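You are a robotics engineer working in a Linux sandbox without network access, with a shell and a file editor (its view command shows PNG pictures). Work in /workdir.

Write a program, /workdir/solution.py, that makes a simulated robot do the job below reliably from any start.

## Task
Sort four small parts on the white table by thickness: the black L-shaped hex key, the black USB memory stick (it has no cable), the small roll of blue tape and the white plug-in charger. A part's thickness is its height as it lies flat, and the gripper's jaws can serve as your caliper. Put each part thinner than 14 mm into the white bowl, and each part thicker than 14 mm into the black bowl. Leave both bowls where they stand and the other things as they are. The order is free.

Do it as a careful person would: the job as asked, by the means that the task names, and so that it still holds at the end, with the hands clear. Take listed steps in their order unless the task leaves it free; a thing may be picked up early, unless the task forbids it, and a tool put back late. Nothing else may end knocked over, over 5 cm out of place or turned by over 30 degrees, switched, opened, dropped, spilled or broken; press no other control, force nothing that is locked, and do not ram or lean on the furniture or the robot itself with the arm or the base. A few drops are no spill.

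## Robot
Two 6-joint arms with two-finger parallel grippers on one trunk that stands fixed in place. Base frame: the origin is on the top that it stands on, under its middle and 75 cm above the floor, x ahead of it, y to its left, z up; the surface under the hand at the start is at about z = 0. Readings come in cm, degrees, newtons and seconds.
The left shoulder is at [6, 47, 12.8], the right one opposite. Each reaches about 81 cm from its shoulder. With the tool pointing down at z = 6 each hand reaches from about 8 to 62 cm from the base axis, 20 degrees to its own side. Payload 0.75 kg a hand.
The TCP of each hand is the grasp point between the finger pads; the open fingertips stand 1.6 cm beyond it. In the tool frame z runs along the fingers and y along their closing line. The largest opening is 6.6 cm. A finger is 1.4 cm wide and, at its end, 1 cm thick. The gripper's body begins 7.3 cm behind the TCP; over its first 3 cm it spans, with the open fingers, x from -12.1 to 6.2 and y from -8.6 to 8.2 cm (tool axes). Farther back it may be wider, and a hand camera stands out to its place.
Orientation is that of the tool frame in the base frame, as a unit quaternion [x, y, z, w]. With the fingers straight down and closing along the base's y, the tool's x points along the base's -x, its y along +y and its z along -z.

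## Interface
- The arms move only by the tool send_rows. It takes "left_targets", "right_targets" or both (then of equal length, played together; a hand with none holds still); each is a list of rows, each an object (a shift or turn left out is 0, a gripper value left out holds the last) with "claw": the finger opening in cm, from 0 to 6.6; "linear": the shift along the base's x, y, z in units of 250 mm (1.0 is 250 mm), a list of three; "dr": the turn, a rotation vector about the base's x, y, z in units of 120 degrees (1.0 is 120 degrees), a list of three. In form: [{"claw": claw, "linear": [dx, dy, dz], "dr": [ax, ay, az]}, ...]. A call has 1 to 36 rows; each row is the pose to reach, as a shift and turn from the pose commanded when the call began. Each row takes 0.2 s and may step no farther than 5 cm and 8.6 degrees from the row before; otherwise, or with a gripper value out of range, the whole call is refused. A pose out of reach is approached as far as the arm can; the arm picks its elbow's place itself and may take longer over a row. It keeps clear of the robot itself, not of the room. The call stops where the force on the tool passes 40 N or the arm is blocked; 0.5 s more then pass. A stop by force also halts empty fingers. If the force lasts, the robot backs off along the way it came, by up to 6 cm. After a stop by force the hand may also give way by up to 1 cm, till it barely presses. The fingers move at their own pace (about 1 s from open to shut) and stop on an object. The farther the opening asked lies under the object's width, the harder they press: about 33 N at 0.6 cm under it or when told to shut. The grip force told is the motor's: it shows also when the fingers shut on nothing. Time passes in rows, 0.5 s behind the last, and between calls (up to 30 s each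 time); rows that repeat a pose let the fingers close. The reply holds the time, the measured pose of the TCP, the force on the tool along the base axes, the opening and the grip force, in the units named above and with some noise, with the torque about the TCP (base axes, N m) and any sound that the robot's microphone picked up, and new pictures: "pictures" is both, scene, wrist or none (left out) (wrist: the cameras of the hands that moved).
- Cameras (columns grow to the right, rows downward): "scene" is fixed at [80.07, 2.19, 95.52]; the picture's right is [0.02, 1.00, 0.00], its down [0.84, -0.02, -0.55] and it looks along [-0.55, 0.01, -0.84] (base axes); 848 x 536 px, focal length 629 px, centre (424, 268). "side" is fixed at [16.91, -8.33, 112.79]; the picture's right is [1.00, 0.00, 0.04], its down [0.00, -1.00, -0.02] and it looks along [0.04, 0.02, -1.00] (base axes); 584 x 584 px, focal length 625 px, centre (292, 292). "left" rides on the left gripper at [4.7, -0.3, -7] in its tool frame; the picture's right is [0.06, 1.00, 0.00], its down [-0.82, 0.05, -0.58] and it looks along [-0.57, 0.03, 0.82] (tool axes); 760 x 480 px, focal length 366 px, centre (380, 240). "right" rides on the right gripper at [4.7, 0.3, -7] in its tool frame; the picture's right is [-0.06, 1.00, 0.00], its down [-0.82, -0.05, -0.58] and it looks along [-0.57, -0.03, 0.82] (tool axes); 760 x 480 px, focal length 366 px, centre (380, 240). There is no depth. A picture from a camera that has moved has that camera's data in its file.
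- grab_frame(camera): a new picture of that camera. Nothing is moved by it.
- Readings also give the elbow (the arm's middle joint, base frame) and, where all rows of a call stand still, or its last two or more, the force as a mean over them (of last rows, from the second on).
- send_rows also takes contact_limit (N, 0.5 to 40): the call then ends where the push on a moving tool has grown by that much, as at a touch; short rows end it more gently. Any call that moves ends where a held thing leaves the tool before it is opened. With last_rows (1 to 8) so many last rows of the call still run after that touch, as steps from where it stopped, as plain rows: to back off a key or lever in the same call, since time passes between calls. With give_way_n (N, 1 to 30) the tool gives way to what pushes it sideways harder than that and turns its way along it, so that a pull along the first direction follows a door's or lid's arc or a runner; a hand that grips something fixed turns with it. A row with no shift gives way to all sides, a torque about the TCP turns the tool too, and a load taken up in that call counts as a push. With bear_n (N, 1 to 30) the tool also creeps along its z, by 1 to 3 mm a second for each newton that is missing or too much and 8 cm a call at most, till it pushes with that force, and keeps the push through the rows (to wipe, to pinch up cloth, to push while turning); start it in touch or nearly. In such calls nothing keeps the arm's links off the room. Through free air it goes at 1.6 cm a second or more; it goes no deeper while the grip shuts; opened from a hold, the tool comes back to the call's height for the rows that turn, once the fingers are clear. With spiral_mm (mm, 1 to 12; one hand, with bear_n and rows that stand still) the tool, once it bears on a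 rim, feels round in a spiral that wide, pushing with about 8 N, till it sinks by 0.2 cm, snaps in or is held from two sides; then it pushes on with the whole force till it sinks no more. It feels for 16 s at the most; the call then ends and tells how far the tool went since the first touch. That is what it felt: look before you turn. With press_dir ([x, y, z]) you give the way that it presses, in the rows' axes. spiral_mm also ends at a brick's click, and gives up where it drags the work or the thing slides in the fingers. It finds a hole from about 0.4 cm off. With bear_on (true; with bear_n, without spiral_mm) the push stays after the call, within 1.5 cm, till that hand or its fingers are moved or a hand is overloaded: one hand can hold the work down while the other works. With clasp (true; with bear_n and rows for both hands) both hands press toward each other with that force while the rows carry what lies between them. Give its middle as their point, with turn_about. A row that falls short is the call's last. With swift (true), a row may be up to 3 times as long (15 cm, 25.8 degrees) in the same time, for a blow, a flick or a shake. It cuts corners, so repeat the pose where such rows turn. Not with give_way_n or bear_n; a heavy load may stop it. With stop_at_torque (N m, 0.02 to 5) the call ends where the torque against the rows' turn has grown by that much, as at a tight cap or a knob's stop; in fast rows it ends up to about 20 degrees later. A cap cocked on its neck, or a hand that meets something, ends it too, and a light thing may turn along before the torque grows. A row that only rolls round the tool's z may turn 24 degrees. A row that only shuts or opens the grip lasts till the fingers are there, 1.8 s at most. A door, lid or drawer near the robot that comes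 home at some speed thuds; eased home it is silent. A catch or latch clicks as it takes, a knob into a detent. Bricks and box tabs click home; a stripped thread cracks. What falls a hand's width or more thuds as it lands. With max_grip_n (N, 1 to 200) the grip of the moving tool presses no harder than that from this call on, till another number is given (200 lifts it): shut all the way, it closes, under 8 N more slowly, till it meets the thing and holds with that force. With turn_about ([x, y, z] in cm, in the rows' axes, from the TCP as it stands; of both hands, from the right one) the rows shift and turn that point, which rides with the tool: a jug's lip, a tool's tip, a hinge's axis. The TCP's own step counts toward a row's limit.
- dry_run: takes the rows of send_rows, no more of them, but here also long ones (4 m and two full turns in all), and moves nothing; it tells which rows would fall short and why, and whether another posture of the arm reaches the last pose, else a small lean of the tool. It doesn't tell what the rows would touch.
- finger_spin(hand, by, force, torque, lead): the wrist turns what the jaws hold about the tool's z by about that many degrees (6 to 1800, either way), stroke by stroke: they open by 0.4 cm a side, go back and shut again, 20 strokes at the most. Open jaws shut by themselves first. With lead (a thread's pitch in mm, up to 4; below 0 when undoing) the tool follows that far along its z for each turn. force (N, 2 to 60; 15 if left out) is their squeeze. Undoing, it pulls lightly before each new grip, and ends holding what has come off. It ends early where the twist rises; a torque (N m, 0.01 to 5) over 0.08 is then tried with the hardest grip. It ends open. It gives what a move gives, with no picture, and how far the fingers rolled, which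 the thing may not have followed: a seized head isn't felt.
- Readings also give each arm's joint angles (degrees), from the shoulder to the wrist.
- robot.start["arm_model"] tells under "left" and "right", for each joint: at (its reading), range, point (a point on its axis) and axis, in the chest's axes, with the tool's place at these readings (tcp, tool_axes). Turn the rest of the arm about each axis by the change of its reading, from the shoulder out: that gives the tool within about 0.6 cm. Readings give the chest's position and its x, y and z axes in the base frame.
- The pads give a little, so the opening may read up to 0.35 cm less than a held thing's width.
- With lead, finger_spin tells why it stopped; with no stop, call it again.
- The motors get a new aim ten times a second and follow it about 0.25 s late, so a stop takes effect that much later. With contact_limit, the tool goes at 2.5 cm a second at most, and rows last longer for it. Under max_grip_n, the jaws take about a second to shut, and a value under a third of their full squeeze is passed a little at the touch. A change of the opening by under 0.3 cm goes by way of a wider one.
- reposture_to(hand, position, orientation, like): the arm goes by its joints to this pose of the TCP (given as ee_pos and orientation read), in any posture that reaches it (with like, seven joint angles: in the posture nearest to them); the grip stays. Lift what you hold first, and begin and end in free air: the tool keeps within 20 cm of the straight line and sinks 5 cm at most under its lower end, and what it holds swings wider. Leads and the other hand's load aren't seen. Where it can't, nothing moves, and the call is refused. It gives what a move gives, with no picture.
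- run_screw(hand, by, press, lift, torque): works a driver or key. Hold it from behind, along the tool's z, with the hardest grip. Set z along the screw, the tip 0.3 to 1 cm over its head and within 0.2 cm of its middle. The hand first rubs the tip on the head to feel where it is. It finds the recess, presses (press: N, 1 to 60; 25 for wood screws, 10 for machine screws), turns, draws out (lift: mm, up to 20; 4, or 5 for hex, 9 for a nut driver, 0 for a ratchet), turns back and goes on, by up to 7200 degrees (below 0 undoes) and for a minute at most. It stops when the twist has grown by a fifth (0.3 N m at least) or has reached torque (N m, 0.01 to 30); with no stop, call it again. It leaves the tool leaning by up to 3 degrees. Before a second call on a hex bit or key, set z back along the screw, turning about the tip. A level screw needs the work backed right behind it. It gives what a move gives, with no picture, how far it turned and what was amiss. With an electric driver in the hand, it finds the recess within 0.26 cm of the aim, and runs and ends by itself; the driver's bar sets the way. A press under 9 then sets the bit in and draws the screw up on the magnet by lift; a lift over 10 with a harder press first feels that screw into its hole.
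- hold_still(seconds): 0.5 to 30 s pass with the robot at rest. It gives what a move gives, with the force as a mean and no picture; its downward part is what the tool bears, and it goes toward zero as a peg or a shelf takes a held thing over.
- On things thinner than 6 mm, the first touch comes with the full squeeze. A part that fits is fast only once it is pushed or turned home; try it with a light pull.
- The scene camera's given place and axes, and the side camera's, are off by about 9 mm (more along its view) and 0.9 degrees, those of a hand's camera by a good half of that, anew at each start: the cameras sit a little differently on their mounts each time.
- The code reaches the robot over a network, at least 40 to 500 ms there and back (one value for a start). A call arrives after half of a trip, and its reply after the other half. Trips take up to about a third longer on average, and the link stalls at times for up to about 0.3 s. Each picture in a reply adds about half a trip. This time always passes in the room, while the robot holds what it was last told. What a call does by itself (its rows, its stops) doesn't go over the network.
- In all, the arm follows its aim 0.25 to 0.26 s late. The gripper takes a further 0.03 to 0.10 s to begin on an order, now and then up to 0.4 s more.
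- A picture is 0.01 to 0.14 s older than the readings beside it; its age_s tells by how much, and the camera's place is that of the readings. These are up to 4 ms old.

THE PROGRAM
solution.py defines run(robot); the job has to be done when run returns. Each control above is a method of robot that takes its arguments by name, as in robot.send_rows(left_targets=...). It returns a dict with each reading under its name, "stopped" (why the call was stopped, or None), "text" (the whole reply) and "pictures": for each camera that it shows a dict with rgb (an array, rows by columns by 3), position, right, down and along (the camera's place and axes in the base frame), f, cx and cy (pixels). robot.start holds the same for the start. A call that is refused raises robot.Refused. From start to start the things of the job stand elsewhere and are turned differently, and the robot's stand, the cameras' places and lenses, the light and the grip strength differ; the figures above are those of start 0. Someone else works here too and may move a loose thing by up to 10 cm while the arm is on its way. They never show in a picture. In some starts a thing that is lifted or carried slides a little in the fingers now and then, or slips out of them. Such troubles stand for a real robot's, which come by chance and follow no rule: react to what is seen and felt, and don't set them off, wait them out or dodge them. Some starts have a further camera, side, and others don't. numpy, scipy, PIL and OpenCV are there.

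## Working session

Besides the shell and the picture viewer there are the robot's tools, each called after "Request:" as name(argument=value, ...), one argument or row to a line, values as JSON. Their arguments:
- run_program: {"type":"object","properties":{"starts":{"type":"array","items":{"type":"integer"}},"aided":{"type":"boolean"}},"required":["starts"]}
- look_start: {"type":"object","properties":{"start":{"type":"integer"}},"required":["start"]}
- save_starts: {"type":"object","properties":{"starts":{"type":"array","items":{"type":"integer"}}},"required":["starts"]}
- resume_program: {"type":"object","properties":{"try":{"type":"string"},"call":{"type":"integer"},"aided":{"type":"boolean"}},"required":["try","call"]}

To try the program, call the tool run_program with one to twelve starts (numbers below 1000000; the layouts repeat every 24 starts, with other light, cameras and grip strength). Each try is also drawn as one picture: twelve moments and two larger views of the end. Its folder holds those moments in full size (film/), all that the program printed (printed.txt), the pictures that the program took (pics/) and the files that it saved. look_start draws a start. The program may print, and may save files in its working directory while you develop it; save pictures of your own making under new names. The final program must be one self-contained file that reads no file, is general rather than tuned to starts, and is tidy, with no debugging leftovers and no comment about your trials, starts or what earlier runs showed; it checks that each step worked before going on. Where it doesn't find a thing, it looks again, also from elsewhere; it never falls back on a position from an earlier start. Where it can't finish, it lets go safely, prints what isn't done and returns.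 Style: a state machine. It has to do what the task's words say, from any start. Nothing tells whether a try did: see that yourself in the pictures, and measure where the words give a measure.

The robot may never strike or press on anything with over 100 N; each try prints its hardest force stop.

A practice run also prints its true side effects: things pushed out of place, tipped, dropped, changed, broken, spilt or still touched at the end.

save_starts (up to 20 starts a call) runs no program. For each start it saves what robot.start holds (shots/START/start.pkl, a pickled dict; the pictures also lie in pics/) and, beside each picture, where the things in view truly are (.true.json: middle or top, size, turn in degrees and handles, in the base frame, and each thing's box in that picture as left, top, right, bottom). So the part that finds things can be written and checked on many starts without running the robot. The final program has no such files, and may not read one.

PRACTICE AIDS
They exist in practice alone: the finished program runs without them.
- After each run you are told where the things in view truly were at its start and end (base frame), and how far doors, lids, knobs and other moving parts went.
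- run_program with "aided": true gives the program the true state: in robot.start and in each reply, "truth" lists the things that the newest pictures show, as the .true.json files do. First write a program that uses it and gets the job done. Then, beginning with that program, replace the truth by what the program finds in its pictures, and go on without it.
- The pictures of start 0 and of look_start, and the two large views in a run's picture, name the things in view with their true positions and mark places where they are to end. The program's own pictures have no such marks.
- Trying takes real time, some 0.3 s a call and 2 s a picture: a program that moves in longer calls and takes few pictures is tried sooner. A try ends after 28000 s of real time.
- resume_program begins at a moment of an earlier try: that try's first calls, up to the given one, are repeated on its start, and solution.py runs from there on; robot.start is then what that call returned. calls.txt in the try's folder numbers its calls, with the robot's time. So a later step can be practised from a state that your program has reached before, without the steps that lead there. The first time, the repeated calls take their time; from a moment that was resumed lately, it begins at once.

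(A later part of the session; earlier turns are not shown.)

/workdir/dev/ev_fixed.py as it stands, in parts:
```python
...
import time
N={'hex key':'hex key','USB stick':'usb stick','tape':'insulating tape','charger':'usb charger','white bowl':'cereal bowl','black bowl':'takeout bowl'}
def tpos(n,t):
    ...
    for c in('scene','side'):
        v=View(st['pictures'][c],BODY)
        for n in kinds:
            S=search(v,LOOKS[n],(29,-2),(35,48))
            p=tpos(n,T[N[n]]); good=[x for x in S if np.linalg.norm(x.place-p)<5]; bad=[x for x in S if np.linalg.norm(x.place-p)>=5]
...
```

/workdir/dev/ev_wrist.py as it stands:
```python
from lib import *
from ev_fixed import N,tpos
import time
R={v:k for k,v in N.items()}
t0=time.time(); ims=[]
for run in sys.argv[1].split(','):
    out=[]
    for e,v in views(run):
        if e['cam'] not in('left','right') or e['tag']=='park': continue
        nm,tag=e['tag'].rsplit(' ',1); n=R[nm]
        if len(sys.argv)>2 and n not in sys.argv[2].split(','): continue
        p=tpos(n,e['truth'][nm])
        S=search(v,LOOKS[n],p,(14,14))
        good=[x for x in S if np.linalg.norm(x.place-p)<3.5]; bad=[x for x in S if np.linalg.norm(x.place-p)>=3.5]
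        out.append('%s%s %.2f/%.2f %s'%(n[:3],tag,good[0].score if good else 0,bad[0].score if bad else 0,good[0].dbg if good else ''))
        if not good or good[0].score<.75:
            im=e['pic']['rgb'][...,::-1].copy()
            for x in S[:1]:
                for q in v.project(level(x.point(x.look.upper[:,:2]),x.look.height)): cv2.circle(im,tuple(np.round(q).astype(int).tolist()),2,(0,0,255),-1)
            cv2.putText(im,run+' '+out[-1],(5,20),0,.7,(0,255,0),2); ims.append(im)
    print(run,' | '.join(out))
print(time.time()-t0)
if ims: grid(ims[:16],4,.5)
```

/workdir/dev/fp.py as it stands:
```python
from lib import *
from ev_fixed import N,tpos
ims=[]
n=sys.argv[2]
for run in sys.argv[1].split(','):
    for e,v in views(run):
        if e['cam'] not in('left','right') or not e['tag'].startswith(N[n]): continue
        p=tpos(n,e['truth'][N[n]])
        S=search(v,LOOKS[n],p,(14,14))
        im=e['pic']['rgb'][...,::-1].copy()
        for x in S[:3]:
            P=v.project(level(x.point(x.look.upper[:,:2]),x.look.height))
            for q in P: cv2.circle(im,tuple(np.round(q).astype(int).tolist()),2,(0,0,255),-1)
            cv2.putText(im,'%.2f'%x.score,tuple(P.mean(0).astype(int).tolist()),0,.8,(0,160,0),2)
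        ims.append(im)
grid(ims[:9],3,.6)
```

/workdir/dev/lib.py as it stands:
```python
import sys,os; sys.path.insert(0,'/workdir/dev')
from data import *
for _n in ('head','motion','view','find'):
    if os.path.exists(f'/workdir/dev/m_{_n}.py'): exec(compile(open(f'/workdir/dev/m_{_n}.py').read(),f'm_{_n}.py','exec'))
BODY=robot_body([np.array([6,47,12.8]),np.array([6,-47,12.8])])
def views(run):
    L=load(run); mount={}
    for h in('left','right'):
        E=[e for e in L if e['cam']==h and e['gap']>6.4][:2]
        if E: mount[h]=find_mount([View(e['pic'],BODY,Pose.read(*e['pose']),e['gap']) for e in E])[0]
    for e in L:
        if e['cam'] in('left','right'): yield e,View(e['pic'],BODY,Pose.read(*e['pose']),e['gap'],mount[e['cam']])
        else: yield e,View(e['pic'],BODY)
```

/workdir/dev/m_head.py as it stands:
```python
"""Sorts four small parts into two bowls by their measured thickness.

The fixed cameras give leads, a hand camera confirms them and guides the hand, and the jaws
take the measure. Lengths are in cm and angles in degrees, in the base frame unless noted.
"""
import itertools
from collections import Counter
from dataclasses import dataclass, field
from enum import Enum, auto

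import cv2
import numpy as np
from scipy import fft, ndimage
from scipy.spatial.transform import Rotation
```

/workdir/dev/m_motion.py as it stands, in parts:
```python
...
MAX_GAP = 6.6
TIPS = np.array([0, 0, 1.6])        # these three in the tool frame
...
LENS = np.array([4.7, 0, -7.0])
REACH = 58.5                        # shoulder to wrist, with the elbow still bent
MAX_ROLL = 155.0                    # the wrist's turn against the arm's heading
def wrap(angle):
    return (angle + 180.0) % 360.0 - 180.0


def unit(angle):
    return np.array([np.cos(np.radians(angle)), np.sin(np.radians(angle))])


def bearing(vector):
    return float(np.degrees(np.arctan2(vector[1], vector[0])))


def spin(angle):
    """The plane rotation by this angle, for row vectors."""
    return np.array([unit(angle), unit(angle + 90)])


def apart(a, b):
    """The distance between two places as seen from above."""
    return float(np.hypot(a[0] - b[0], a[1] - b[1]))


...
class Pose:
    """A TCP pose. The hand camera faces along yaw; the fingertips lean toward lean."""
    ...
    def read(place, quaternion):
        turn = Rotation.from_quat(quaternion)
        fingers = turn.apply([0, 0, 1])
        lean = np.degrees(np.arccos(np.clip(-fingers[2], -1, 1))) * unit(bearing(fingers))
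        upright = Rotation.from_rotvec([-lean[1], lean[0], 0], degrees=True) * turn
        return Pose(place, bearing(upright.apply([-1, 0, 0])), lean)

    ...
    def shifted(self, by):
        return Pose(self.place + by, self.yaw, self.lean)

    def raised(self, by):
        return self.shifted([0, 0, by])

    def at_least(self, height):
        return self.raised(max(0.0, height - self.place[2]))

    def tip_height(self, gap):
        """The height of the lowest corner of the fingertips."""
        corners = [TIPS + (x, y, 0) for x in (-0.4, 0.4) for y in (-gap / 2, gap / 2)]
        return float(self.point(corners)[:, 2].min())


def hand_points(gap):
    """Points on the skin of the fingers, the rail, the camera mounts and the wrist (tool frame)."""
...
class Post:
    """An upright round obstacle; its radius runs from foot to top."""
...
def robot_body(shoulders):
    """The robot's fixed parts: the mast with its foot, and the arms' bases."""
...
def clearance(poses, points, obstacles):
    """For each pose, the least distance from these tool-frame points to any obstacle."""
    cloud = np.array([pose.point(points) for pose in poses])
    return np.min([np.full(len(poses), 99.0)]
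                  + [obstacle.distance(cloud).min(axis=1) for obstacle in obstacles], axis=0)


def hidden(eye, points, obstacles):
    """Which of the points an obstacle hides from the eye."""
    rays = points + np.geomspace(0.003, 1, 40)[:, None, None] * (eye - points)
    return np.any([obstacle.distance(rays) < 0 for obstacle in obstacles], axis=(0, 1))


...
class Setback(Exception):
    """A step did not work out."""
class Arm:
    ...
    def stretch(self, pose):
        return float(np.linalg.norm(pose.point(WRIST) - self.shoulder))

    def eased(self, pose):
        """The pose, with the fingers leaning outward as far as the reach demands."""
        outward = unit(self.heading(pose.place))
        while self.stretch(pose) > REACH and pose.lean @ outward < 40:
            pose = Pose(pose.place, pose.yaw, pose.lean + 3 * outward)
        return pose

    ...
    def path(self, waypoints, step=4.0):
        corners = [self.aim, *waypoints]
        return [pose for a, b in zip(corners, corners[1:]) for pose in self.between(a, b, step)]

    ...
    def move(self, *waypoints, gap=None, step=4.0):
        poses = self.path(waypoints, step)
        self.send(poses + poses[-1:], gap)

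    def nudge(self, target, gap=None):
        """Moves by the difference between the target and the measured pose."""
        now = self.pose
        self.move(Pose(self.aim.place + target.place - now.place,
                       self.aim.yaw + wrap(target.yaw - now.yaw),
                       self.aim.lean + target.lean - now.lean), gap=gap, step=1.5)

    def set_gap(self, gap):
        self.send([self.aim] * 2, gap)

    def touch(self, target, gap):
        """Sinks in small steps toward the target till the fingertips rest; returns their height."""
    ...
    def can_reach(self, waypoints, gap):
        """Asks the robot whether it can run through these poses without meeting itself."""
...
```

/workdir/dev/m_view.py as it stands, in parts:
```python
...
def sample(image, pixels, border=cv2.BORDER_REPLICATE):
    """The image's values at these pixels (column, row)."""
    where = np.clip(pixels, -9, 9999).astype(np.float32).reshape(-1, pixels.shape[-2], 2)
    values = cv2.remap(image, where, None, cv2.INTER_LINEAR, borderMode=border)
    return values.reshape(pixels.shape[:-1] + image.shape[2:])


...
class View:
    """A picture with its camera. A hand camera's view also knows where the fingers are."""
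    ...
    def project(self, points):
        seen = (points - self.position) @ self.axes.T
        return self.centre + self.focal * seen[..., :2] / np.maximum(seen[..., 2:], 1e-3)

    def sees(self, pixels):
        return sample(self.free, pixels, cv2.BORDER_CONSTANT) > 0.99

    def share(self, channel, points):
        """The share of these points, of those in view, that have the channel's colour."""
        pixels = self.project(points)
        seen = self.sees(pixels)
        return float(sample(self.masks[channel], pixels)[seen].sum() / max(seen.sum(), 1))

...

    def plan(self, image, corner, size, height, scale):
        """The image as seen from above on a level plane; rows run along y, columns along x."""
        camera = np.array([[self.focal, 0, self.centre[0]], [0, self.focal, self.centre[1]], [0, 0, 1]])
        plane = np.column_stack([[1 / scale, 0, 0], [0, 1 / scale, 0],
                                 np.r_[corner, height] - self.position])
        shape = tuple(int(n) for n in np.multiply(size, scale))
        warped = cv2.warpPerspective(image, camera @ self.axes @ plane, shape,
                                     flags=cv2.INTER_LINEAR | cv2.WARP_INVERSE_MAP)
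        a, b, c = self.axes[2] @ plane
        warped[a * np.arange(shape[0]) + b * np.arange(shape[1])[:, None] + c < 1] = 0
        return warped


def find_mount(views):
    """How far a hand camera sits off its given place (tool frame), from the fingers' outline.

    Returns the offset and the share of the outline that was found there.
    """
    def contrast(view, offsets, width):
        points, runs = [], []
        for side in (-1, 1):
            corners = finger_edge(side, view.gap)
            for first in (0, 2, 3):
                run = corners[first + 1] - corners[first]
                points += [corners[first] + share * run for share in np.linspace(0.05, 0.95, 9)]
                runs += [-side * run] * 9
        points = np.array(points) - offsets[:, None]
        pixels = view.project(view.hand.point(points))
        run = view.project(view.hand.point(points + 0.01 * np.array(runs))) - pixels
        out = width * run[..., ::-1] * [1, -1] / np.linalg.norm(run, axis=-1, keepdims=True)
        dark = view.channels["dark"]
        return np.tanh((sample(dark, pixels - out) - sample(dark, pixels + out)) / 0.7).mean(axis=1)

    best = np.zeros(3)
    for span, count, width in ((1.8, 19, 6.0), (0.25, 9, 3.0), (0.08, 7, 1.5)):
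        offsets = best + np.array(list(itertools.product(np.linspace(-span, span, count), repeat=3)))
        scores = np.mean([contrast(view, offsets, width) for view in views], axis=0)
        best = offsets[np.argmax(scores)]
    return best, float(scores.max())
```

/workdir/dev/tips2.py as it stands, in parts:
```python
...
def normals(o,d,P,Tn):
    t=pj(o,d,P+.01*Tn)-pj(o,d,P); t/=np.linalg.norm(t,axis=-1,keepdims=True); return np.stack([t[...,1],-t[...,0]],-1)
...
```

```bash
cd /workdir; cat > dev/m_find.py <<'E'


# --------------------------------------------------------------------------------------
# The things of the job, and finding them by their outlines
# --------------------------------------------------------------------------------------

@dataclass
class Grip:
    """Where the jaws take a thing, in its own frame: they close along across, over width."""
    point: tuple
    across: float
    width: float
    cost: float = 0.0


@dataclass
class Look:
    """How a thing looks when it lies one way, in its own frame.

    The outline runs round its top (upper) and its foot (lower); inward points to the side
    where the channel is higher, by at least step. core holds points of the thing's own colour.
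    """
    channel: str
    step: float
    upper: np.ndarray
    lower: np.ndarray
    inward: np.ndarray
    core: np.ndarray
    period: float
    grips: list = field(default_factory=list)

    @property
    def height(self):
        return float(self.upper[:, 2].max())

    @property
    def radius(self):
        return float(np.linalg.norm(self.upper[:, :2], axis=1).max())

    @property
    def is_bowl(self):
        return not self.grips


def level(points, z):
    return np.column_stack([points, np.full(len(points), z)])


def circle(radius, count=48):
    return radius * unit(np.arange(count) * 360 / count).T


def trace(chains):
    """Points along counter-clockwise chains of corners, with their inward normals."""
    points, inward = [], []
    for spacing, *corners in chains:
        for a, b in zip(corners, corners[1:]):
            run = np.subtract(b, a)
            count = max(1, round(np.linalg.norm(run) / spacing))
            points += [a + run * (i + 0.5) / count for i in range(count)]
            inward += [unit(bearing(run) + 90)] * count
    return np.array(points), np.array(inward)


def block_look(channel, step, length, width, foot, top):
    x, y, cut = length / 2, width / 2, 0.12 * width
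    points, inward = trace([(0.3, (cut - x, -y), (x - cut, -y)), (0.3, (x, cut - y), (x, y - cut)),
                            (0.3, (x - cut, y), (cut - x, y)), (0.3, (-x, y - cut), (-x, cut - y))])
    return Look(channel, step, level(points, top), level(points, foot), inward,
                level(points * 0.7, top), 180, [Grip((0, 0), 90, width)])


def key_look(side):
    """The hex key, its long leg along x and its short leg toward side * y."""
    points, inward = trace([(0.5, (3.75, 0.27), (-4.75, 0.27), (-4.75, -0.27), (3.9, -0.27)),
                            (0.25, (3.9, -0.27), (4.5, -0.02), (4.75, 0.6), (4.75, 3.3), (4.2, 3.3),
                             (4.2, 0.75), (3.75, 0.27))])
    points, inward = points * [1, side], inward * [1, side]
    outline = level(points, 0.25)
    grips = [Grip((x, 0), 90, 0.55, 0.4 * abs(x - 1)) for x in (-3.5, -2, -0.5, 1, 2.5)]
    grips.append(Grip((4.48, 2.0 * side), 0, 0.55, 2.0))
    return Look("dark", 0.5, outline, outline, inward, level(points + 0.27 * inward, 0.25), 360, grips)


def tape_look():
    """The roll of tape; it is taken by its wall, with one finger in the hole."""
    outer, inner = circle(3.05, 40), circle(2.0, 20)
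    return Look("blue", 0.08, level(np.r_[outer, inner], 1.9), np.r_[level(outer, 0), level(inner, 1.9)],
                np.r_[circle(-1, 40), circle(1, 20)], level(circle(2.5, 24), 1.9), 0,
                [Grip(2.4 * unit(angle), angle, 1.35) for angle in range(0, 360, 20)])


def white_bowl_looks():
    """The white bowl shows by its bright thin rim, and as a disc creamier than the table."""
    rim, disc = level(np.r_[circle(7.7), circle(7.0)], 6.7), level(circle(7.45), 6.7)
    core = level(circle(6, 24), 6.7)
    return [Look("white", 0.03, rim, rim, np.r_[circle(-1), circle(1)], core, 0),
            Look("cream", 0.007, disc, disc, circle(-1), core, 0)]


def black_bowl_look():
    return Look("dark", 0.4, level(circle(8.5), 6.8), level(circle(5.5), 0.5), circle(-1),
                level(circle(6.8, 24), 6.8), 0)


LOOKS = {
    "hex key": [key_look(1), key_look(-1)],
    "USB stick": [block_look("dark", 0.5, 4.45, 1.8, 0.2, 0.7)],
    "tape": [tape_look()],
    "charger": [block_look("white", 0.09, 4.4, 3.5, 0.4, 2.2)],
    "white bowl": white_bowl_looks(),
    "black bowl": [black_bowl_look()],
}


@dataclass
class Sighting:
    """A thing as found: match is the share of the outline in view that fits, seen its share of all."""
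    look: Look
    place: np.ndarray
    yaw: float
    match: float = 0.0
    seen: float = 1.0

    def point(self, own):
        return self.place + np.asarray(own) @ spin(self.yaw)

    def score(self, enough=0.75):
        """The match, lessened where not enough of the outline was in view."""
        return self.match * min(1.0, self.seen / (0.38 if self.look.is_bowl else enough))


def lay_out(points, fits):
    """Own-frame points in the base frame, for one fit (x, y, yaw, size) or for each of many."""
    x, y, yaw, size = np.moveaxis(fits, -1, 0)[..., None]
    cos, sin = size * np.cos(np.radians(yaw)), size * np.sin(np.radians(yaw))
    return np.stack([x + cos * points[:, 0] - sin * points[:, 1],
                     y + sin * points[:, 0] + cos * points[:, 1], 0 * x + points[:, 2]], axis=-1)


def edge_contrast(view, look, fits, width, shift=0.0):
    """The contrast across each point of the outline, in steps, and which points are in view."""
    image, inward = view.channels[look.channel], level(look.inward, 0)

    def across(outline):
        inner, outer = (view.project(lay_out(outline + (shift + w) * inward, fits))
                        for w in (width, -width))
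        seen = view.sees(inner) & view.sees(outer)
        return np.where(seen, sample(image, inner) - sample(image, outer), 0), seen

    contrast, seen = across(look.upper)
    if look.lower is not look.upper:
        upper = lay_out(look.upper, fits)
        facing = np.sum((lay_out(look.upper + inward, fits) - upper) * (view.position - upper), axis=-1) < 0
        contrast = np.where(facing, np.maximum(contrast, across(look.lower)[0]), contrast)
    return contrast / look.step, seen


def propose(view, look, centre, reach, count):
    """Rough fits: where the edges in a plan view run as the outline does."""
    scale = 4.0 if look.is_bowl else 5.0 if view.hand is None else 7.0
    margin = int(np.ceil(look.radius * scale)) + 1
    corner, size = centre - reach - margin / scale, 2 * (reach + margin / scale) * np.ones(2)
    plan, free = (view.plan(image, corner, size, look.height, 2 * scale)
                  for image in (view.channels[look.channel], view.free))
    free = cv2.erode(free, np.ones((9, 9)))[::2, ::2] > 0.99
    along_y, along_x = np.gradient(cv2.GaussianBlur(plan, (0, 0), 1.6)[::2, ::2])
    slope = (along_x + 1j * along_y) * free
    shape = [fft.next_fast_len(n) for n in slope.shape]
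    spectrum = fft.fft2(slope / np.hypot(np.abs(slope), 0.3 * look.step), shape)
    best, best_yaw = np.full(slope.shape, -1, np.float32), np.zeros(slope.shape)
    for yaw in np.arange(0, look.period or 1, 30 / look.radius):
        kernel = np.zeros(shape, np.complex64)
        columns, rows = np.round(look.upper[:, :2] @ spin(yaw) * scale).astype(int).T
        np.add.at(kernel, (-rows, -columns), look.inward @ spin(yaw) @ [1, -1j] / len(rows))
        match = fft.ifft2(spectrum * fft.fft2(kernel)).real[:len(slope), :slope.shape[1]]
        best_yaw[match > best] = yaw
        best = np.maximum(best, match)
    peaks = (best == ndimage.maximum_filter(best, int(1.6 * scale))) & (best > 0.1)
    rows, columns = np.array(np.nonzero(peaks[margin:-margin, margin:-margin])) + margin
    fits = np.column_stack([corner + np.column_stack([columns, rows]) / scale,
                            best_yaw[rows, columns], np.ones(len(rows))])
    ranked = (fit for fit in fits[np.argsort(-best[rows, columns])]
              if view.share(look.channel, lay_out(look.core, fit)) > 0.4)
    return list(itertools.islice(ranked, count))


def refine(view, look, fit):
    """Fits the outline closely and rates it by its edges, its colour and the bare table round it."""
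    pixel = np.linalg.norm(np.r_[fit[:2], look.height] - view.position) / view.focal
    width = max(1.4 * pixel, 0.35 if look.is_bowl else 0.1)
    steps = (-2, -1, 0, 1, 2)
    grid = np.array(list(itertools.product(steps, steps, steps if look.period else [0],
                                           [0] if view.hand is None else steps)))
    for step in (0.25, 0.12, 0.06, 0.03):
        fits = fit + grid * [step, step, np.degrees(step / look.radius), 0.08 * step]
        contrast, _ = edge_contrast(view, look, fits, max(step, width))
        fit = fits[np.argmax(np.tanh(contrast / 2.5).sum(axis=1))]
    slack = look.radius * (0.02 if view.hand is None or look.is_bowl else 0.05)
    tries = [edge_contrast(view, look, fit, width, shift) for shift in np.linspace(-slack, slack, 5)]
    found = np.clip(np.max([contrast for contrast, _ in tries], axis=0), 0, 1)
    seen = tries[2][1] & ~hidden(view.position, lay_out(look.upper, fit), view.body)
    match = found[seen].sum() / max(seen.sum(), 1)
    match *= min(1, view.share(look.channel, lay_out(look.core, fit)) / 0.75)
    if not look.is_bowl and look.channel != "blue":
        bare = max(view.share("white", lay_out((outline - level(look.inward, 0))[seen | ~seen.any()], fit))
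                   for outline in (look.upper, look.lower))
        match *= min(1, bare / 0.85) ** 2
    return Sighting(look, fit[:2], float(fit[2]), float(match), float(seen.mean()))


def search(view, name, centre, reach, count=5):
    """Sightings of the thing within reach of centre (along x and y), the best first."""
    sightings = [refine(view, look, fit) for look in LOOKS[name]
                 for fit in propose(view, look, np.asarray(centre, float), np.asarray(reach, float), count)]
    return sorted(sightings, key=lambda sighting: -sighting.score())
E
sed -i 's/search(v,LOOKS\[n\],/search(v,n,/; s/\.score\b\([^(]\)/.score()\1/g; s/good\[0\].dbg/(good[0].look.channel[0],round(good[0].seen,2))/' dev/ev_fixed.py dev/ev_wrist.py dev/fp.py
export OMP_NUM_THREADS=1; (python3 dev/ev_fixed.py 0 40 "white bowl" | cut -c1-900 > /tmp/f.txt &  python3 dev/ev_wrist.py 005_start5,005_start33,006_start30,006_start4 "white bowl,hex key,black bowl"; wait); cat /tmp/f.txt
```

```text
005_start5 hex15 0.99/0.53 ('d', 1.0) | hex9 1.00/0.58 ('d', 1.0) | hex5 0.99/0.56 ('d', 0.93) | whifar 0.92/0.65 ('w', 0.49) | whinear 1.00/0.66 ('c', 0.46) | blafar 1.00/0.60 ('d', 0.5) | blanear 0.88/0.00 ('d', 0.33)
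005_start33 hex15 1.00/0.62 ('d', 1.0) | hex9 0.99/0.59 ('d', 1.0) | hex5 0.72/0.64 ('d', 0.54) | whifar 0.76/0.53 ('c', 0.48) | whinear 0.99/0.00 ('c', 0.38) | blafar 1.00/0.45 ('d', 0.54) | blanear 0.99/0.00 ('d', 0.38)
006_start30 hex15 1.00/0.54 ('d', 1.0) | hex9 1.00/0.55 ('d', 1.0) | hex5 1.00/0.74 ('d', 0.82) | whifar 0.95/0.56 ('c', 0.52) | whinear 1.00/0.57 ('c', 0.42) | blafar 0.49/0.45 ('d', 0.19) | blanear 0.43/0.00 ('d', 0.17)
006_start4 hex15 0.98/0.58 ('d', 0.85) | hex9 0.95/0.57 ('d', 0.88) | hex5 0.95/0.82 ('d', 0.88) | whifar 1.00/0.54 ('w', 0.7) | whinear 1.00/0.61 ('w', 0.51) | blafar 1.00/0.00 ('d', 0.48) | blanear 0.99/0.64 ('d', 0.38)
24.287042379379272
21.683510780334473
white bowl true [0.   0.75 0.82 0.88] false [0.47 0.53 0.63 0.93] err [1.1 2.7 4.8]
    [(0, 'scene', 0.98, 0.93, [64.0, -29.0]), (6, 'scene', 0.47, 0.44, [-2.0, -4.0]), (11, 'side', 0.45, 0.48, [40.0, 35.0]), (14, 'scene', 0.37, 0.51, [25.0, 41.0]), (16, 'side', 0, 0.44, [1.0, -1.0]), (17, 'scene', 0.68, 0.68, [29.0, -9.0]), (29, 'scene', 0.57, 0.68, [24.0, -3.0])]
```

```bash
cd /workdir; python3 - <<'E'
p='dev/m_find.py'; s=open(p).read()
s=s.replace('''    """A thing as found: match is the share of the outline in view that fits, seen its share of all."""''','''    """A thing as found: score tells how well it fits, seen what share of its outline was in view."""''')
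s=s.replace("    match: float = 0.0\n","    score: float = 0.0\n")
a=s.index('\n    def score(self'); b=s.index('\n\ndef lay_out')
s=s[:a]+'''
    @property
    def outline(self):
        return lay_out(self.look.upper, np.r_[self.place, self.yaw, 1])

    def distance(self, other):
        """How far this outline lies from the other at the most."""
        return float(np.linalg.norm(self.outline[:, None] - other.outline, axis=-1).min(axis=1).max())
'''+s[b:]
s=s.replace("match = found[seen].sum() / max(seen.sum(), 1)\n    match *=","score = found[seen].sum() / max(seen.sum(), 0.35 * len(seen))\n    score *=").replace("        match *= min(1, bare","        score *= min(1, bare").replace("float(match), float(seen.mean())","float(score), float(seen.mean())").replace("-sighting.score())","-sighting.score)")
s+='''

def shows_in_bowl(view, bowl, part):
    """Whether the bowl holds enough of the part's colour, in a patch as broad or as slim as the part."""
    def patch(width):
        return cv2.getStructuringElement(cv2.MORPH_ELLIPSE, (int(width * scale) | 1,) * 2)

    scale, look = 10, LOOKS[part][0]
    inside = np.zeros_like(view.free)
    rim = view.project(level(bowl.place + circle(bowl.look.radius - 1.2), bowl.look.height))
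    cv2.fillPoly(inside, [np.round(rim).astype(np.int32)], 1)
    coloured = view.masks[look.channel] * (view.channels["dark"] > 0.7 if look.channel == "dark" else 1)
    found = view.plan((coloured * inside * view.free).astype(np.float32), bowl.place - 9, (18, 18), 2.0, scale)
    found = (found > 0.5).astype(np.uint8)
    broad = cv2.morphologyEx(found, cv2.MORPH_CLOSE, patch(0.5)) if look.channel == "dark" else found
    broad = cv2.morphologyEx(broad, cv2.MORPH_OPEN, patch(0.8 if look.channel == "blue" else 1.2))
    shown = found & ~cv2.dilate(broad, patch(1.0)) if look.grips[0].width < 1 else broad
    return shown.sum() / scale ** 2 > 2.5
'''
open(p,'w').write(s)
p='dev/m_view.py'; s=open(p).read()
s=s.replace('''    def plan(self, image''','''    def cover(self, points):
        """Leaves out what lies behind these points, such as a thing in the fingers."""
        hull = cv2.convexHull(np.round(self.project(points)).astype(np.int32))
        cv2.fillPoly(self.free, [hull], 0)
        cv2.polylines(self.free, [hull], True, 0, 30)

    def plan(self, image''')
open(p,'w').write(s)
E
sed -i 's/\.score()/.score/g' dev/ev_fixed.py dev/ev_wrist.py dev/fp.py
cat > dev/m_job.py <<'E'


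# --------------------------------------------------------------------------------------
# Planning and looking
# --------------------------------------------------------------------------------------

PARTS = ("charger", "tape", "USB stick", "hex key")
LIMIT = 1.4                         # thinner parts go into the white bowl, thicker into the black
TABLE = ((29, -4), (35, 54))        # the middle and the half sizes of the area within reach
CRUISE, HIGH = 16.0, 29.0           # the TCP's height on the way, and for a wide view
HOVER = 2.6                         # the fingertips over a part, for the last look
MARGIN = 2.3                        # the room to keep round the hand
FARTHEST = 72.0                     # from a shoulder to a bowl that its hand can still serve
TILTS = ((0, 0), (12, 0), (-12, 0), (25, 0), (-25, 0), (0, 9), (0, -9),
         (15, 9), (15, -9), (-15, 9), (-15, -9))        # along and across the hand's yaw


@dataclass
class Bowl:
    rim: float
    height: float
    floor: float
    inner_foot: float
    spread: float                   # how far off its middle parts are laid, to lie side by side

    def outside(self, place):
        return Post(place, self.rim - 2.5, self.rim, self.height)

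    def wall(self, place):
        return Post(place, self.inner_foot, self.rim - 0.4, self.height, hollow=True)


BOWLS = {"white bowl": Bowl(7.5, 6.8, 1.1, 3.6, 0.0), "black bowl": Bowl(8.55, 7.0, 0.7, 5.0, 2.0)}


def bowl_for(thickness):
    return "white bowl" if thickness < LIMIT else "black bowl"


@dataclass
class Grasp:
    """One way to take a part, wherever it lies."""
    arm: Arm
    grip: Grip
    turn: float
    tilt: tuple
    gap: float

    def pose(self, sighting, height):
        """The hand with its fingertips at this height, over the grip."""
        yaw = sighting.yaw + self.grip.across + self.turn
        pose = Pose(np.zeros(3), yaw, np.array(self.tilt, float) @ spin(yaw))
        return pose.shifted(np.r_[sighting.point(self.grip.point), height] - pose.point(TIPS))


class Cell:
    """The robot at its table: what is known to stand where, and how to get about and look."""

    def __init__(self, robot):
        self.robot = robot
        self.arms = [Arm(robot, "left"), Arm(robot, "right")]
        self.arm = self.arms[0]     # the arm at work; the other one is parked
        self.body = robot_body([arm.shoulder for arm in self.arms])
        self.known = {}             # each thing's latest sighting
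        self.load = None            # the held part's outline (tool frame)
        self.view = None            # the latest view from a hand
        self.fixed_views = []

    def bowl_at(self, place):
        """The name of the bowl that this place lies in, if any."""
        return next((name for name, bowl in BOWLS.items()
                     if name in self.known and apart(place, self.known[name].place) < bowl.rim - 1.5), None)

    def ground(self, place):
        name = self.bowl_at(place)
        return BOWLS[name].floor if name else 0.0

    def bowl_obstacles(self, place):
        return [(bowl.wall if name == self.bowl_at(place) else bowl.outside)(self.known[name].place)
                for name, bowl in BOWLS.items() if name in self.known]

    def tightness(self, poses, gap):
        """For each pose, by how much the hand is too near the robot's own body."""
        return np.maximum(0, MARGIN - clearance(poses, hand_points(gap), self.body))

    def travel(self, goal, gap=None, shun=None):
        """Goes up, across and down to the goal, round the mast and not over the bowl to shun."""
        arm = self.arm
        if apart(arm.aim.place, goal.place) < 3.5 and abs(wrap(goal.yaw - arm.aim.yaw)) < 25:
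            arm.move(goal, gap=gap, step=2.5)
            return
        if arm.aim.place[2] < CRUISE - 1:
            arm.move(arm.eased(arm.aim.at_least(CRUISE)), step=3.0)
        over = arm.eased(goal.at_least(CRUISE))

        def via(x, y):
            roll, z = (arm.roll(arm.aim) + arm.roll(over)) / 2, (arm.aim.place[2] + over.place[2]) / 2
            return arm.eased(Pose([x, y, z], arm.heading(np.array([x, y])) + roll))

        def cost(route):
            poses = arm.path(route)
            strain = sum(max(0, arm.stretch(pose) - REACH - 1) for pose in poses)
            crossing = sum(max(0, BOWLS[shun].rim + 5 - apart(pose.place, self.known[shun].place))
                           for pose in poses) if shun in self.known else 0
            return 10 * (self.tightness(poses, MAX_GAP).sum() + strain) + 2 * crossing + len(poses)

        routes = [[over]]
        if cost([over]) > len(arm.path([over])):
            routes += [[via(x, y), over] for x in (14, 21, 28, 36, 44) for y in range(-36, 37, 9)]
        arm.move(*min(routes, key=cost), goal, gap=gap, step=4.0 if self.load is None else 3.0)

    def park(self):
        self.travel(Pose([30, self.arm.shoulder[1], 28], 0), gap=MAX_GAP)

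    def use(self, arm):
        if arm is not self.arm:
            self.park()
            self.arm = arm

    def picture(self, camera):
        return self.robot.grab_frame(camera=camera)["pictures"][camera]

    def look(self):
        arm = self.arm
        self.view = View(self.picture(arm.name), self.body, arm.pose, arm.gap, arm.mount)
        if self.load is not None:
            self.view.cover(arm.pose.point(self.load))
        return self.view

    def calibrate(self):
        """Parks both arms and finds out where their cameras truly sit."""
        for self.arm in self.arms:
            views = [View(self.robot.start["pictures"][self.arm.name], self.body, self.arm.pose, self.arm.gap)]
            self.park()
            self.arm.mount = find_mount(views + [self.look()])

    def overlook(self):
        """Takes new pictures with the fixed cameras, with an empty hand out of their way."""
        if self.load is None:
            self.park()
        self.fixed_views = [View(self.picture(camera), self.body)
                            for camera in ("scene", "side") if camera in self.robot.start["pictures"]]

    def leads(self, name, least=0.45):
        """Where the fixed cameras suggest that the thing is, the likeliest place first."""
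        def rating(sighting):
            return sighting.score * min(1, sighting.seen / 0.7)

        def support(lead):
            return rating(lead) / 10 + sum(
                max((rating(other) ** 2 for other in sightings if apart(other.place, lead.place) < 5), default=0)
                for sightings in found)

        found = [search(view, name, *TABLE) for view in self.fixed_views]
        leads = []
        for lead in sorted(itertools.chain(*found), key=support, reverse=True):
            if rating(lead) > least and all(apart(lead.place, other.place) > 5 for other in leads):
                leads.append(lead)
        return leads

    def arm_cost(self, arm, bowl):
        """How ill the arm suits work that ends at this bowl."""
        distance = apart(arm.shoulder, self.known[bowl].place) if bowl in self.known else 0
        return 0.15 * max(0, distance - 52) + 12 * (distance > FARTHEST) + 0.5 * (arm is not self.arm)

    def look_at(self, place, height, bowl, shun=None):
        """Brings a hand camera over the place and takes a picture there."""
        options = []
        for arm, roll, back in itertools.product(self.arms if self.load is None else [self.arm],
                                                 (0, 45, -45, 90, -90, 135, -135), (0.25 * height, 0)):
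            yaw = arm.heading(place) + roll
            pose = arm.eased(Pose(np.r_[place - back * unit(yaw), height], yaw))
            blind = hidden(pose.point(LENS), level(place + circle(4, 12), 1), self.body).mean()
            cost = (3 * self.tightness([pose], MAX_GAP)[0] + 4 * blind + np.linalg.norm(pose.lean) / 10
                    + abs(roll) / 90 + (back == 0) + self.arm_cost(arm, bowl))
            if arm.stretch(pose) <= REACH:
                options.append((cost, arm, pose))
        for _, arm, pose in sorted(options, key=lambda option: option[0])[:6]:
            if arm.can_reach([pose], MAX_GAP):
                self.use(arm)
                self.travel(pose, MAX_GAP if self.load is None else None, shun)
                return self.look()
        return None

    def spot(self, name, place, height, bowl, shun=None):
        """Looks for the thing round the place; what is not seen plainly gets a second, closer look."""
        for _ in range(2):
            view = self.look_at(place, height, bowl, shun)
            found = search(view, name, place, height * np.ones(2)) if view else []
            if not found or found[0].score < 0.62:
                return False
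            best = found[0]
            plain = best.score > 0.74 if name in BOWLS else best.score > 0.8 and best.seen > 0.72
            if plain and height == CRUISE and apart(best.place, place) < 7:
                self.known[name] = best
                return True
            place, height = best.place, CRUISE
        return False

    def places_to_search(self, name):
        """Places and heights to look from: where it was last, fresh leads, then all over the table."""
        if name in self.known:
            yield self.known[name].place, CRUISE
            yield self.known[name].place, HIGH
        self.overlook()
        for lead in self.leads(name)[:4]:
            yield lead.place, CRUISE
        for y in (-34, -14, 8, 30):
            for x in (14, 32, 50):
                yield np.array([x, y], float), HIGH

    def find(self, name, bowl, shun=None):
        """Finds the thing with a hand camera; bowl is where the hand has to go afterwards."""
        if not any(self.spot(name, place, height, bowl, shun) for place, height in self.places_to_search(name)):
            self.known.pop(name, None)
            raise Setback(f"the {name} was not found")

    def follow(self, part):
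        """Looks at the part again from where the hand is; returns how far it is off its last place."""
        last = self.known[part]
        found = search(self.look(), part, last.place, (12, 12))
        best = max(found, key=lambda sighting: sighting.score + 0.15 * (sighting.distance(last) < 2), default=None)
        if best is None or best.score < (0.7 if best.distance(last) < 2 else 0.85):
            raise Setback(f"the {part} is no longer in sight")
        if best.look.period == 180 and abs(wrap(best.yaw - last.yaw)) > 90:
            best.yaw += 180
        self.known[part] = best
        for name in BOWLS:
            if apart(self.known[name].place, best.place) < 18:
                found = search(self.view, name, self.known[name].place, (4, 4), count=2)
                if found and found[0].score > 0.85:
                    self.known[name] = found[0]
        turned = best.look is not last.look or abs(wrap(best.yaw - last.yaw)) > 25
        return np.inf if turned else apart(best.place, last.place)

    def grasp_cost(self, grasp, sighting):
        """What speaks against the grasp from the room round it."""
        arm, ground = grasp.arm, self.ground(sighting.place)
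        poses = [grasp.pose(sighting, ground + height) for height in (0, 4, 9)]
        if arm.stretch(poses[1]) > REACH + 1 or abs(arm.roll(poses[0])) > MAX_ROLL:
            return np.inf
        to_bowls = clearance(poses, hand_points(grasp.gap), self.bowl_obstacles(sighting.place)).min()
        feet = np.array([(x, side * (grasp.gap / 2 + y), TIPS[2])
                         for x in (-0.9, 0, 0.9) for y in (0, 0.7, 1.4) for side in (-1, 1)])
        feet = poses[0].point(feet)
        feet = feet[np.linalg.norm(feet[:, :2] - sighting.place, axis=1) > 2.0 * (sighting.look.period == 0)]
        pixels = self.view.project(feet)
        cluttered = np.mean(self.view.sees(pixels) & (sample(self.view.masks["white"], pixels) < 0.5))
        blind = hidden(poses[1].point(LENS), sighting.outline[::4], self.body).mean()
        return (4 * self.tightness(poses + [arm.eased(poses[0].at_least(CRUISE))], grasp.gap).max()
                + 3 * max(0, 1.6 - to_bowls) + 8 * cluttered + 3 * blind + abs(arm.roll(poses[0])) / 120
                + 0.3 * max(0, arm.stretch(poses[1]) - REACH + 3))

    def plan_grasp(self, part, bowl, failed):
        """The best grasp that the robot can reach, other than those like one that failed."""
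        def own_cost(grasp):
            repeated = sum(grasp.grip is other.grip and grasp.turn == other.turn for other in failed)
            return (grasp.grip.cost + abs(grasp.tilt[0]) / 12 + abs(grasp.tilt[1]) / 5 + 1.5 * repeated
                    + grasp.grip.width + 2.3 - grasp.gap + self.arm_cost(grasp.arm, bowl))

        sighting = self.known[part]
        grasps = [Grasp(arm, grip, turn, tilt, grip.width + play) for arm, grip, turn, tilt, play
                  in itertools.product(self.arms, sighting.look.grips, (90, -90), TILTS, (2.3, 1.5))]
        rated, least = [], np.inf
        for grasp in sorted(grasps, key=own_cost):
            if own_cost(grasp) > least + 2.5:
                break
            rated.append((own_cost(grasp) + self.grasp_cost(grasp, sighting), grasp))
            least = min(least, rated[-1][0])
        for cost, grasp in sorted(rated, key=lambda option: option[0])[:25]:
            low = grasp.pose(sighting, self.ground(sighting.place) - 0.6)
            if np.isfinite(cost) and grasp.arm.can_reach([low, low.raised(5), low.raised(10)], grasp.gap):
                return grasp
        raise Setback(f"no grasp of the {part} is in reach")

    def plan_release(self, name, side, pile):
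        """The pose that holds the load low in the bowl, over what lies there; None if out of reach."""
        arm, bowl, centre = self.arm, BOWLS[name], self.known[name].place
        heading = arm.heading(centre)
        spot = centre + side * bowl.spread * unit(heading + 90)
        points = np.r_[hand_points(arm.gap + 2), self.load]
        for lean in range(0, 43, 6):
            pose = Pose(np.zeros(3), heading, lean * unit(heading))
            load = pose.point(self.load)
            middle = (load.min(axis=0) + load.max(axis=0))[:2] / 2
            pose = pose.shifted(np.r_[spot - middle, bowl.floor + pile + 0.5 - load[:, 2].min()])
            while clearance([pose], points, [bowl.wall(centre)])[0] < 0.8:
                pose = pose.raised(0.4)
            if arm.stretch(pose) < REACH - 1 and arm.can_reach([pose], arm.gap + 2):
                return pose
        return None


# --------------------------------------------------------------------------------------
# The state machine
# --------------------------------------------------------------------------------------

MAX_ATTEMPTS = 7


class State(Enum):
    SURVEY = auto()
    CHOOSE = auto()
    FIND = auto()
    APPROACH = auto()
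    FEEL_TOP = auto()
    STRADDLE = auto()
    GRASP = auto()
    CARRY = auto()
    RELEASE = auto()
    SET_DOWN = auto()
    CONFIRM = auto()
    RECOVER = auto()
    INSPECT = auto()
    FINISH = auto()
    END = auto()


class Sorter:
    """Each state is the method of its name: it does one step, checks it and returns the next state."""

    def __init__(self, robot):
        self.cell = Cell(robot)
        self.part = None
        self.grasp = None
        self.top = None                 # the fingertips' height on the part's top
        self.readings = {part: [] for part in PARTS}
        self.thickness = {}
        self.failed = []                # grasps that did not work out
        self.attempts = Counter()
        self.done = set()
        self.inspections = 0

    def run(self):
        state = State.SURVEY
        while state is not State.END:
            try:
                state = getattr(self, state.name.lower())()
            except Setback as setback:
                print(f"{state.name.lower()}: {setback}")
                self.attempts[state] += 1
                stuck = state in (State.SURVEY, State.RECOVER, State.INSPECT) and self.attempts[state] > 3
                state = State.FINISH if stuck else State.SURVEY if state is State.SURVEY else State.RECOVER

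    @property
    def arm(self):
        return self.cell.arm

    @property
    def sighting(self):
        return self.cell.known[self.part]

    @property
    def bowl(self):
        """The part's bowl; until it is measured, the one that its looks suggest."""
        return bowl_for(self.thickness.get(self.part, LOOKS[self.part][0].height))

    @property
    def wrong_bowl(self):
        return next(name for name in BOWLS if name != self.bowl)

    def holding(self):
        return self.cell.load is not None and self.arm.gap > min(0.4 * self.grasp.grip.width, 0.6)

    def check_hold(self):
        if not self.holding():
            raise Setback(f"the {self.part} slipped out")

    def over_part(self, height):
        ground = self.cell.ground(self.sighting.place)
        return self.grasp.pose(self.sighting, ground + self.sighting.look.height + height)

    def note_thickness(self, reading):
        """Takes a reading that fits the picture or repeats an earlier one; any other is taken again."""
        repeats = any(abs(reading - earlier) < 0.15 for earlier in self.readings[self.part])
        self.readings[self.part].append(reading)
        if reading < 0.2 or not (repeats or abs(reading - self.sighting.look.height) < 0.45):
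            raise Setback(f"doubtful reading of {10 * reading:.0f} mm for the {self.part}")
        self.thickness[self.part] = reading
        print(f"{self.part}: {10 * reading:.0f} mm thick, for the {self.bowl}")

    def survey(self):
        cell = self.cell
        if not cell.fixed_views:
            cell.calibrate()
        cell.overlook()
        for name in LOOKS:
            for lead in cell.leads(name)[:1]:
                cell.known[name] = lead
        for name in BOWLS:
            cell.find(name, name)
        return State.CHOOSE

    def choose(self):
        left = [part for part in PARTS if part not in self.done and self.attempts[part] < MAX_ATTEMPTS]
        if not left:
            return State.INSPECT
        self.part = min(left, key=lambda part: self.attempts[part] // 3)
        return State.FIND

    def find(self):
        self.attempts[self.part] += 1
        for name in BOWLS:
            if name not in self.cell.known:
                self.cell.find(name, name)
        self.cell.find(self.part, self.bowl)
        if self.part in self.thickness and self.cell.bowl_at(self.sighting.place) == self.bowl:
            self.done.add(self.part)
            return State.CHOOSE
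        return State.APPROACH

    def approach(self):
        """Comes down over the part in two stages, and begins anew if it turns out to lie elsewhere."""
        cell, self.top = self.cell, None
        for _ in range(4):
            self.grasp = cell.plan_grasp(self.part, self.bowl, self.failed)
            cell.use(self.grasp.arm)
            cell.travel(self.arm.eased(self.over_part(7.0)), MAX_GAP)
            planned = cell.grasp_cost(self.grasp, self.sighting)
            if cell.follow(self.part) > 3.0 or cell.grasp_cost(self.grasp, self.sighting) > planned + 2.5:
                continue
            self.arm.set_gap(self.grasp.gap)
            self.arm.move(self.over_part(HOVER), step=1.5)
            if cell.follow(self.part) < 1.8:
                slim = self.grasp.grip.width < 1
                return State.STRADDLE if slim or self.part in self.thickness else State.FEEL_TOP
            self.arm.move(self.arm.aim.raised(4.5))
        raise Setback(f"the {self.part} does not stay in one place")

    def feel_top(self):
        """The first half of a depth measure: the shut jaws rest on the part's top."""
        self.arm.set_gap(0)
        self.top = self.arm.touch(self.over_part(0), 0)
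        self.arm.move(self.arm.aim.raised(HOVER + 1.5), step=1.5)
        self.arm.set_gap(self.grasp.gap)
        self.arm.move(self.over_part(HOVER), step=1.5)
        if self.cell.follow(self.part) < 1.8:
            return State.STRADDLE
        raise Setback(f"the {self.part} has moved")

    def straddle(self):
        """The second half: the open jaws go down round the part and rest on the table."""
        table = self.arm.touch(self.over_part(-self.sighting.look.height), self.grasp.gap)
        if self.top is not None:
            self.note_thickness(self.top - table)
        return State.GRASP

    def grasp_(self):
        """Shuts the jaws; the hex key's shaft is as high as it is wide, so they read its thickness."""
        arm, width = self.arm, self.grasp.grip.width
        arm.set_gap(0)
        if not max(0.15, width - 0.7) < arm.gap < width + 0.7:
            raise Setback(f"the jaws stopped at {10 * arm.gap:.0f} mm on the {self.part}")
        if self.part not in self.thickness:
            self.note_thickness(arm.gap)
        outline = self.sighting.outline
        corners = np.r_[outline, level(outline[:, :2], arm.pose.tip_height(arm.gap))]
        self.cell.load = (corners - arm.pose.place) @ arm.pose.axes
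        arm.move(arm.aim.raised(3.5), step=1.0)
        self.check_hold()
        return State.CARRY

    def carry(self):
        if apart(self.arm.shoulder, self.cell.known[self.bowl].place) > FARTHEST + 3:
            return State.SET_DOWN
        self.cell.find(self.bowl, self.bowl, shun=self.wrong_bowl)
        self.check_hold()
        return State.RELEASE

    def release(self):
        arm = self.arm
        inside = [part for part in self.done if bowl_for(self.thickness[part]) == self.bowl]
        pile = max((self.thickness[part] for part in inside), default=0)
        pose = self.cell.plan_release(self.bowl, 1 if inside else -1, pile)
        if pose is None:
            return State.SET_DOWN
        arm.move(arm.eased(pose.at_least(CRUISE - 3)), step=2.0)
        arm.move(pose.raised(1.5), step=1.5)
        arm.nudge(pose)
        self.check_hold()
        self.let_go()
        return State.CONFIRM

    def let_go(self):
        arm = self.arm
        self.cell.load = None
        self.cell.known[self.part] = Sighting(self.sighting.look, arm.pose.place[:2], 0)
        arm.set_gap(max(arm.gap, self.grasp.grip.width) + 1.9)
        arm.move(arm.eased(arm.aim.at_least(CRUISE)), step=2.0)

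    def set_down(self):
        """Lays the part on a free spot that both arms reach."""
        def room(spot):
            others = [apart(spot, sighting.place) - sighting.look.radius
                      for name, sighting in cell.known.items() if name != self.part]
            return min(others + [8.0]) - 0.1 * abs(spot[1])

        cell, arm = self.cell, self.arm
        spot = max(itertools.product((16, 20, 24, 28), range(-12, 13, 4)), key=room)
        yaw = arm.heading(np.array(spot))
        pose = Pose([*spot, 0], yaw, np.array(self.grasp.tilt, float) @ spin(yaw))
        pose = pose.raised(-pose.point(cell.load)[:, 2].min())
        cell.travel(pose.raised(3.0), shun=self.wrong_bowl)
        arm.touch(pose, 0)
        self.let_go()
        return State.CHOOSE

    def confirm(self):
        cell = self.cell
        cell.find(self.bowl, self.bowl)
        if shows_in_bowl(cell.view, cell.known[self.bowl], self.part):
            self.done.add(self.part)
        else:
            print(f"the {self.part} does not show in the {self.bowl}")
        return State.CHOOSE

    def recover(self):
        """Gets the hand clear after a setback, and finds out what became of a carried part."""
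        cell, arm = self.cell, self.arm
        if self.holding():
            self.attempts["load"] += 1
            arm.move(arm.eased(arm.aim.at_least(CRUISE)), step=2.0)
            return State.CARRY if self.attempts["load"] % 3 else State.SET_DOWN
        if cell.load is not None:
            near_bowl = self.bowl in cell.known and apart(arm.pose.place, cell.known[self.bowl].place) < 18
            self.let_go()
            return State.CONFIRM if near_bowl else State.CHOOSE
        if arm.aim.place[2] < CRUISE - 1:
            self.failed.append(self.grasp)
            if arm.gap > 0.1:
                arm.set_gap(max(arm.gap, self.grasp.gap))
            arm.move(arm.eased(arm.aim.at_least(CRUISE)), step=2.0)
        return State.CHOOSE

    def inspect(self):
        """Makes sure that no part that counts as sorted still lies on the table."""
        cell = self.cell
        self.inspections += 1
        cell.overlook()
        for part in sorted(self.done):
            bowl = bowl_for(self.thickness[part])
            for lead in cell.leads(part, least=0.85)[:2]:
                if (cell.bowl_at(lead.place) is None and cell.spot(part, lead.place, CRUISE, bowl)
                        and cell.bowl_at(cell.known[part].place) != bowl):
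                    self.done.remove(part)
                    return State.CHOOSE if self.inspections < 3 else State.FINISH
        return State.FINISH

    def finish(self):
        try:
            if self.holding():
                self.set_down()
            self.cell.park()
        except Setback as setback:
            print(f"finish: {setback}")
        left = [part for part in PARTS if part not in self.done]
        print("not done: " + ", ".join(left) if left else "all four parts are sorted")
        return State.END


def run(robot):
    Sorter(robot).run()
E
sed -i 's/    GRASP = auto()/    SEIZE = auto()/; s/State.GRASP/State.SEIZE/; s/def grasp_(self)/def seize(self)/' dev/m_job.py
python3 - <<'E'
p='/workdir/dev/m_view.py'; s=open(p).read()
s=s.replace('''    """How far a hand camera sits off its given place (tool frame), from the fingers' outline.

    Returns the offset and the share of the outline that was found there.
    """''','''    """How far a hand camera sits off its given place (tool frame), from the fingers' outline."""''').replace("    return best, float(scores.max())","    return best")
open(p,'w').write(s)
p='/workdir/dev/lib.py'; s=open(p).read()
s=s.replace("for e in E])[0]","for e in E])").replace("('head','motion','view','find')","('head','motion','view','find','job')")
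open(p,'w').write(s)
E
cat > dev/wrap.py <<'E'


# ---- development wrapper (never part of the final file) ----
import pickle as _pk, time as _tm
def run(robot):
    LOG=[]; TR=[]; T={t['name']:t for t in robot.start.get('truth',[])}
    NM={'hex key':'hex key','USB stick':'usb stick','tape':'insulating tape','charger':'usb charger','white bowl':'cereal bowl','black bowl':'takeout bowl'}
    class R:
        start=robot.start; Refused=robot.Refused; n=0; t=0
        def __getattr__(s,k):
            f=getattr(robot,k)
            def g(**kw):
                r=f(**kw); R.n+=1; R.t=r.get('time_s',R.t)
                for t in r.get('truth') or []: T[t['name']]=t
                if k=='dry_run' and 'fall short' in r['text']: TR.append('    dry: '+r['text'][:160])
                if k=='send_rows':
                    h=S.cell.arm.name
                    TR.append('      #%d t%.0f %s %s g%.2f F%s %s'%(R.n,R.t,h[0],np.round(r[h+'_ee_pos'],2).tolist(),r[h+'_finger_gap'],np.round(r[h+'_force']).tolist(),r['stopped'] or ''))
                    if 'sound' in r['text'] or 'thud' in r['text']: TR.append('    SOUND '+[l for l in r['text'].split('\n') if 'sound' in l or 'thud' in l][0][:200])
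                return r
            return g
    if DROP_SIDE: R.start=dict(robot.start,pictures={k:v for k,v in robot.start['pictures'].items() if k!='side'})
    S=Sorter(R()); c=S.cell
    pic=c.picture
    def picture(cam):
        p=pic(cam); a=c.arm
        LOG.append(dict(i=len(LOG),tag=cur[0],part=S.part,cam=cam,pic=dict(p,rgb=cv2.imencode('.png',p['rgb'])[1]),truth=dict(T),pose=(a.reply[a.name+'_ee_pos'],a.reply[a.name+'_orientation']),gap=a.gap,mount=a.mount,load=c.load,found=[]))
        return p
    c.picture=picture; cur=['']
    se=search
    def search2(view,name,*a,**k):
        f=se(view,name,*a,**k); t=T.get(NM[name])
        tp=np.array(t['centre'][:2])+np.array({'hex key':[0,-1.5],'USB stick':[-.65,0],'charger':[-.75,0]}.get(name,[0,0]))@spin(t['yaw']) if t else np.zeros(2)
        TR.append('    p%d %s %s: '%(len(LOG)-1,'wrist' if view.hand else 'fixed',name)+' '.join('[%.2f s%.2f e%s]'%(x.score,x.seen,np.round(x.place-tp,1).tolist()) for x in f[:2]))
        if view.hand and f: LOG[-1]['found'].append((name,f[0].outline,f[0].score))
        return f
    globals()['search']=search2
    for st in State:
        n=st.name.lower()
        if hasattr(S,n):
            def w(f=getattr(S,n),n=n):
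                cur[0]=n; TR.append('%s %s #%d t%.0f'%(n.upper(),S.part,R.n,R.t))
                try: r=f()
                except Setback as e: TR.append('  SETBACK %s'%e); raise
                if n=='approach': g=S.grasp; TR.append('    grasp %s pt%s roll%.0f tilt%s gap%.1f cost%.1f'%(g.arm.name,np.round(g.grip.point,1).tolist(),g.arm.roll(g.arm.aim),g.tilt,g.gap,c.grasp_cost(g,S.sighting)))
                return r
            setattr(S,n,w)
    t0=_tm.process_time()
    try: S.run()
    finally:
        _pk.dump(LOG,open('log.pkl','wb')); open('trace.txt','w').write('\n'.join(TR)+'\n')
        print('cpu %.0f pics %d'%(_tm.process_time()-t0,len(LOG)))
E
cat > dev/build.sh <<'E'
#!/bin/bash
cd /workdir
cat dev/m_head.py dev/m_motion.py dev/m_view.py dev/m_find.py dev/m_job.py > solution.py
if [ "$1" != final ]; then cat dev/wrap.py >> solution.py; echo "DROP_SIDE=${DROP_SIDE:-False}" >> solution.py; [ -n "$1" ] && cat "$1" >> solution.py; fi
python3 -c "import solution" && rm -rf __pycache__
E
chmod +x dev/build.sh; dev/build.sh; wc -l solution.py
```

```text
1249 solution.py
```

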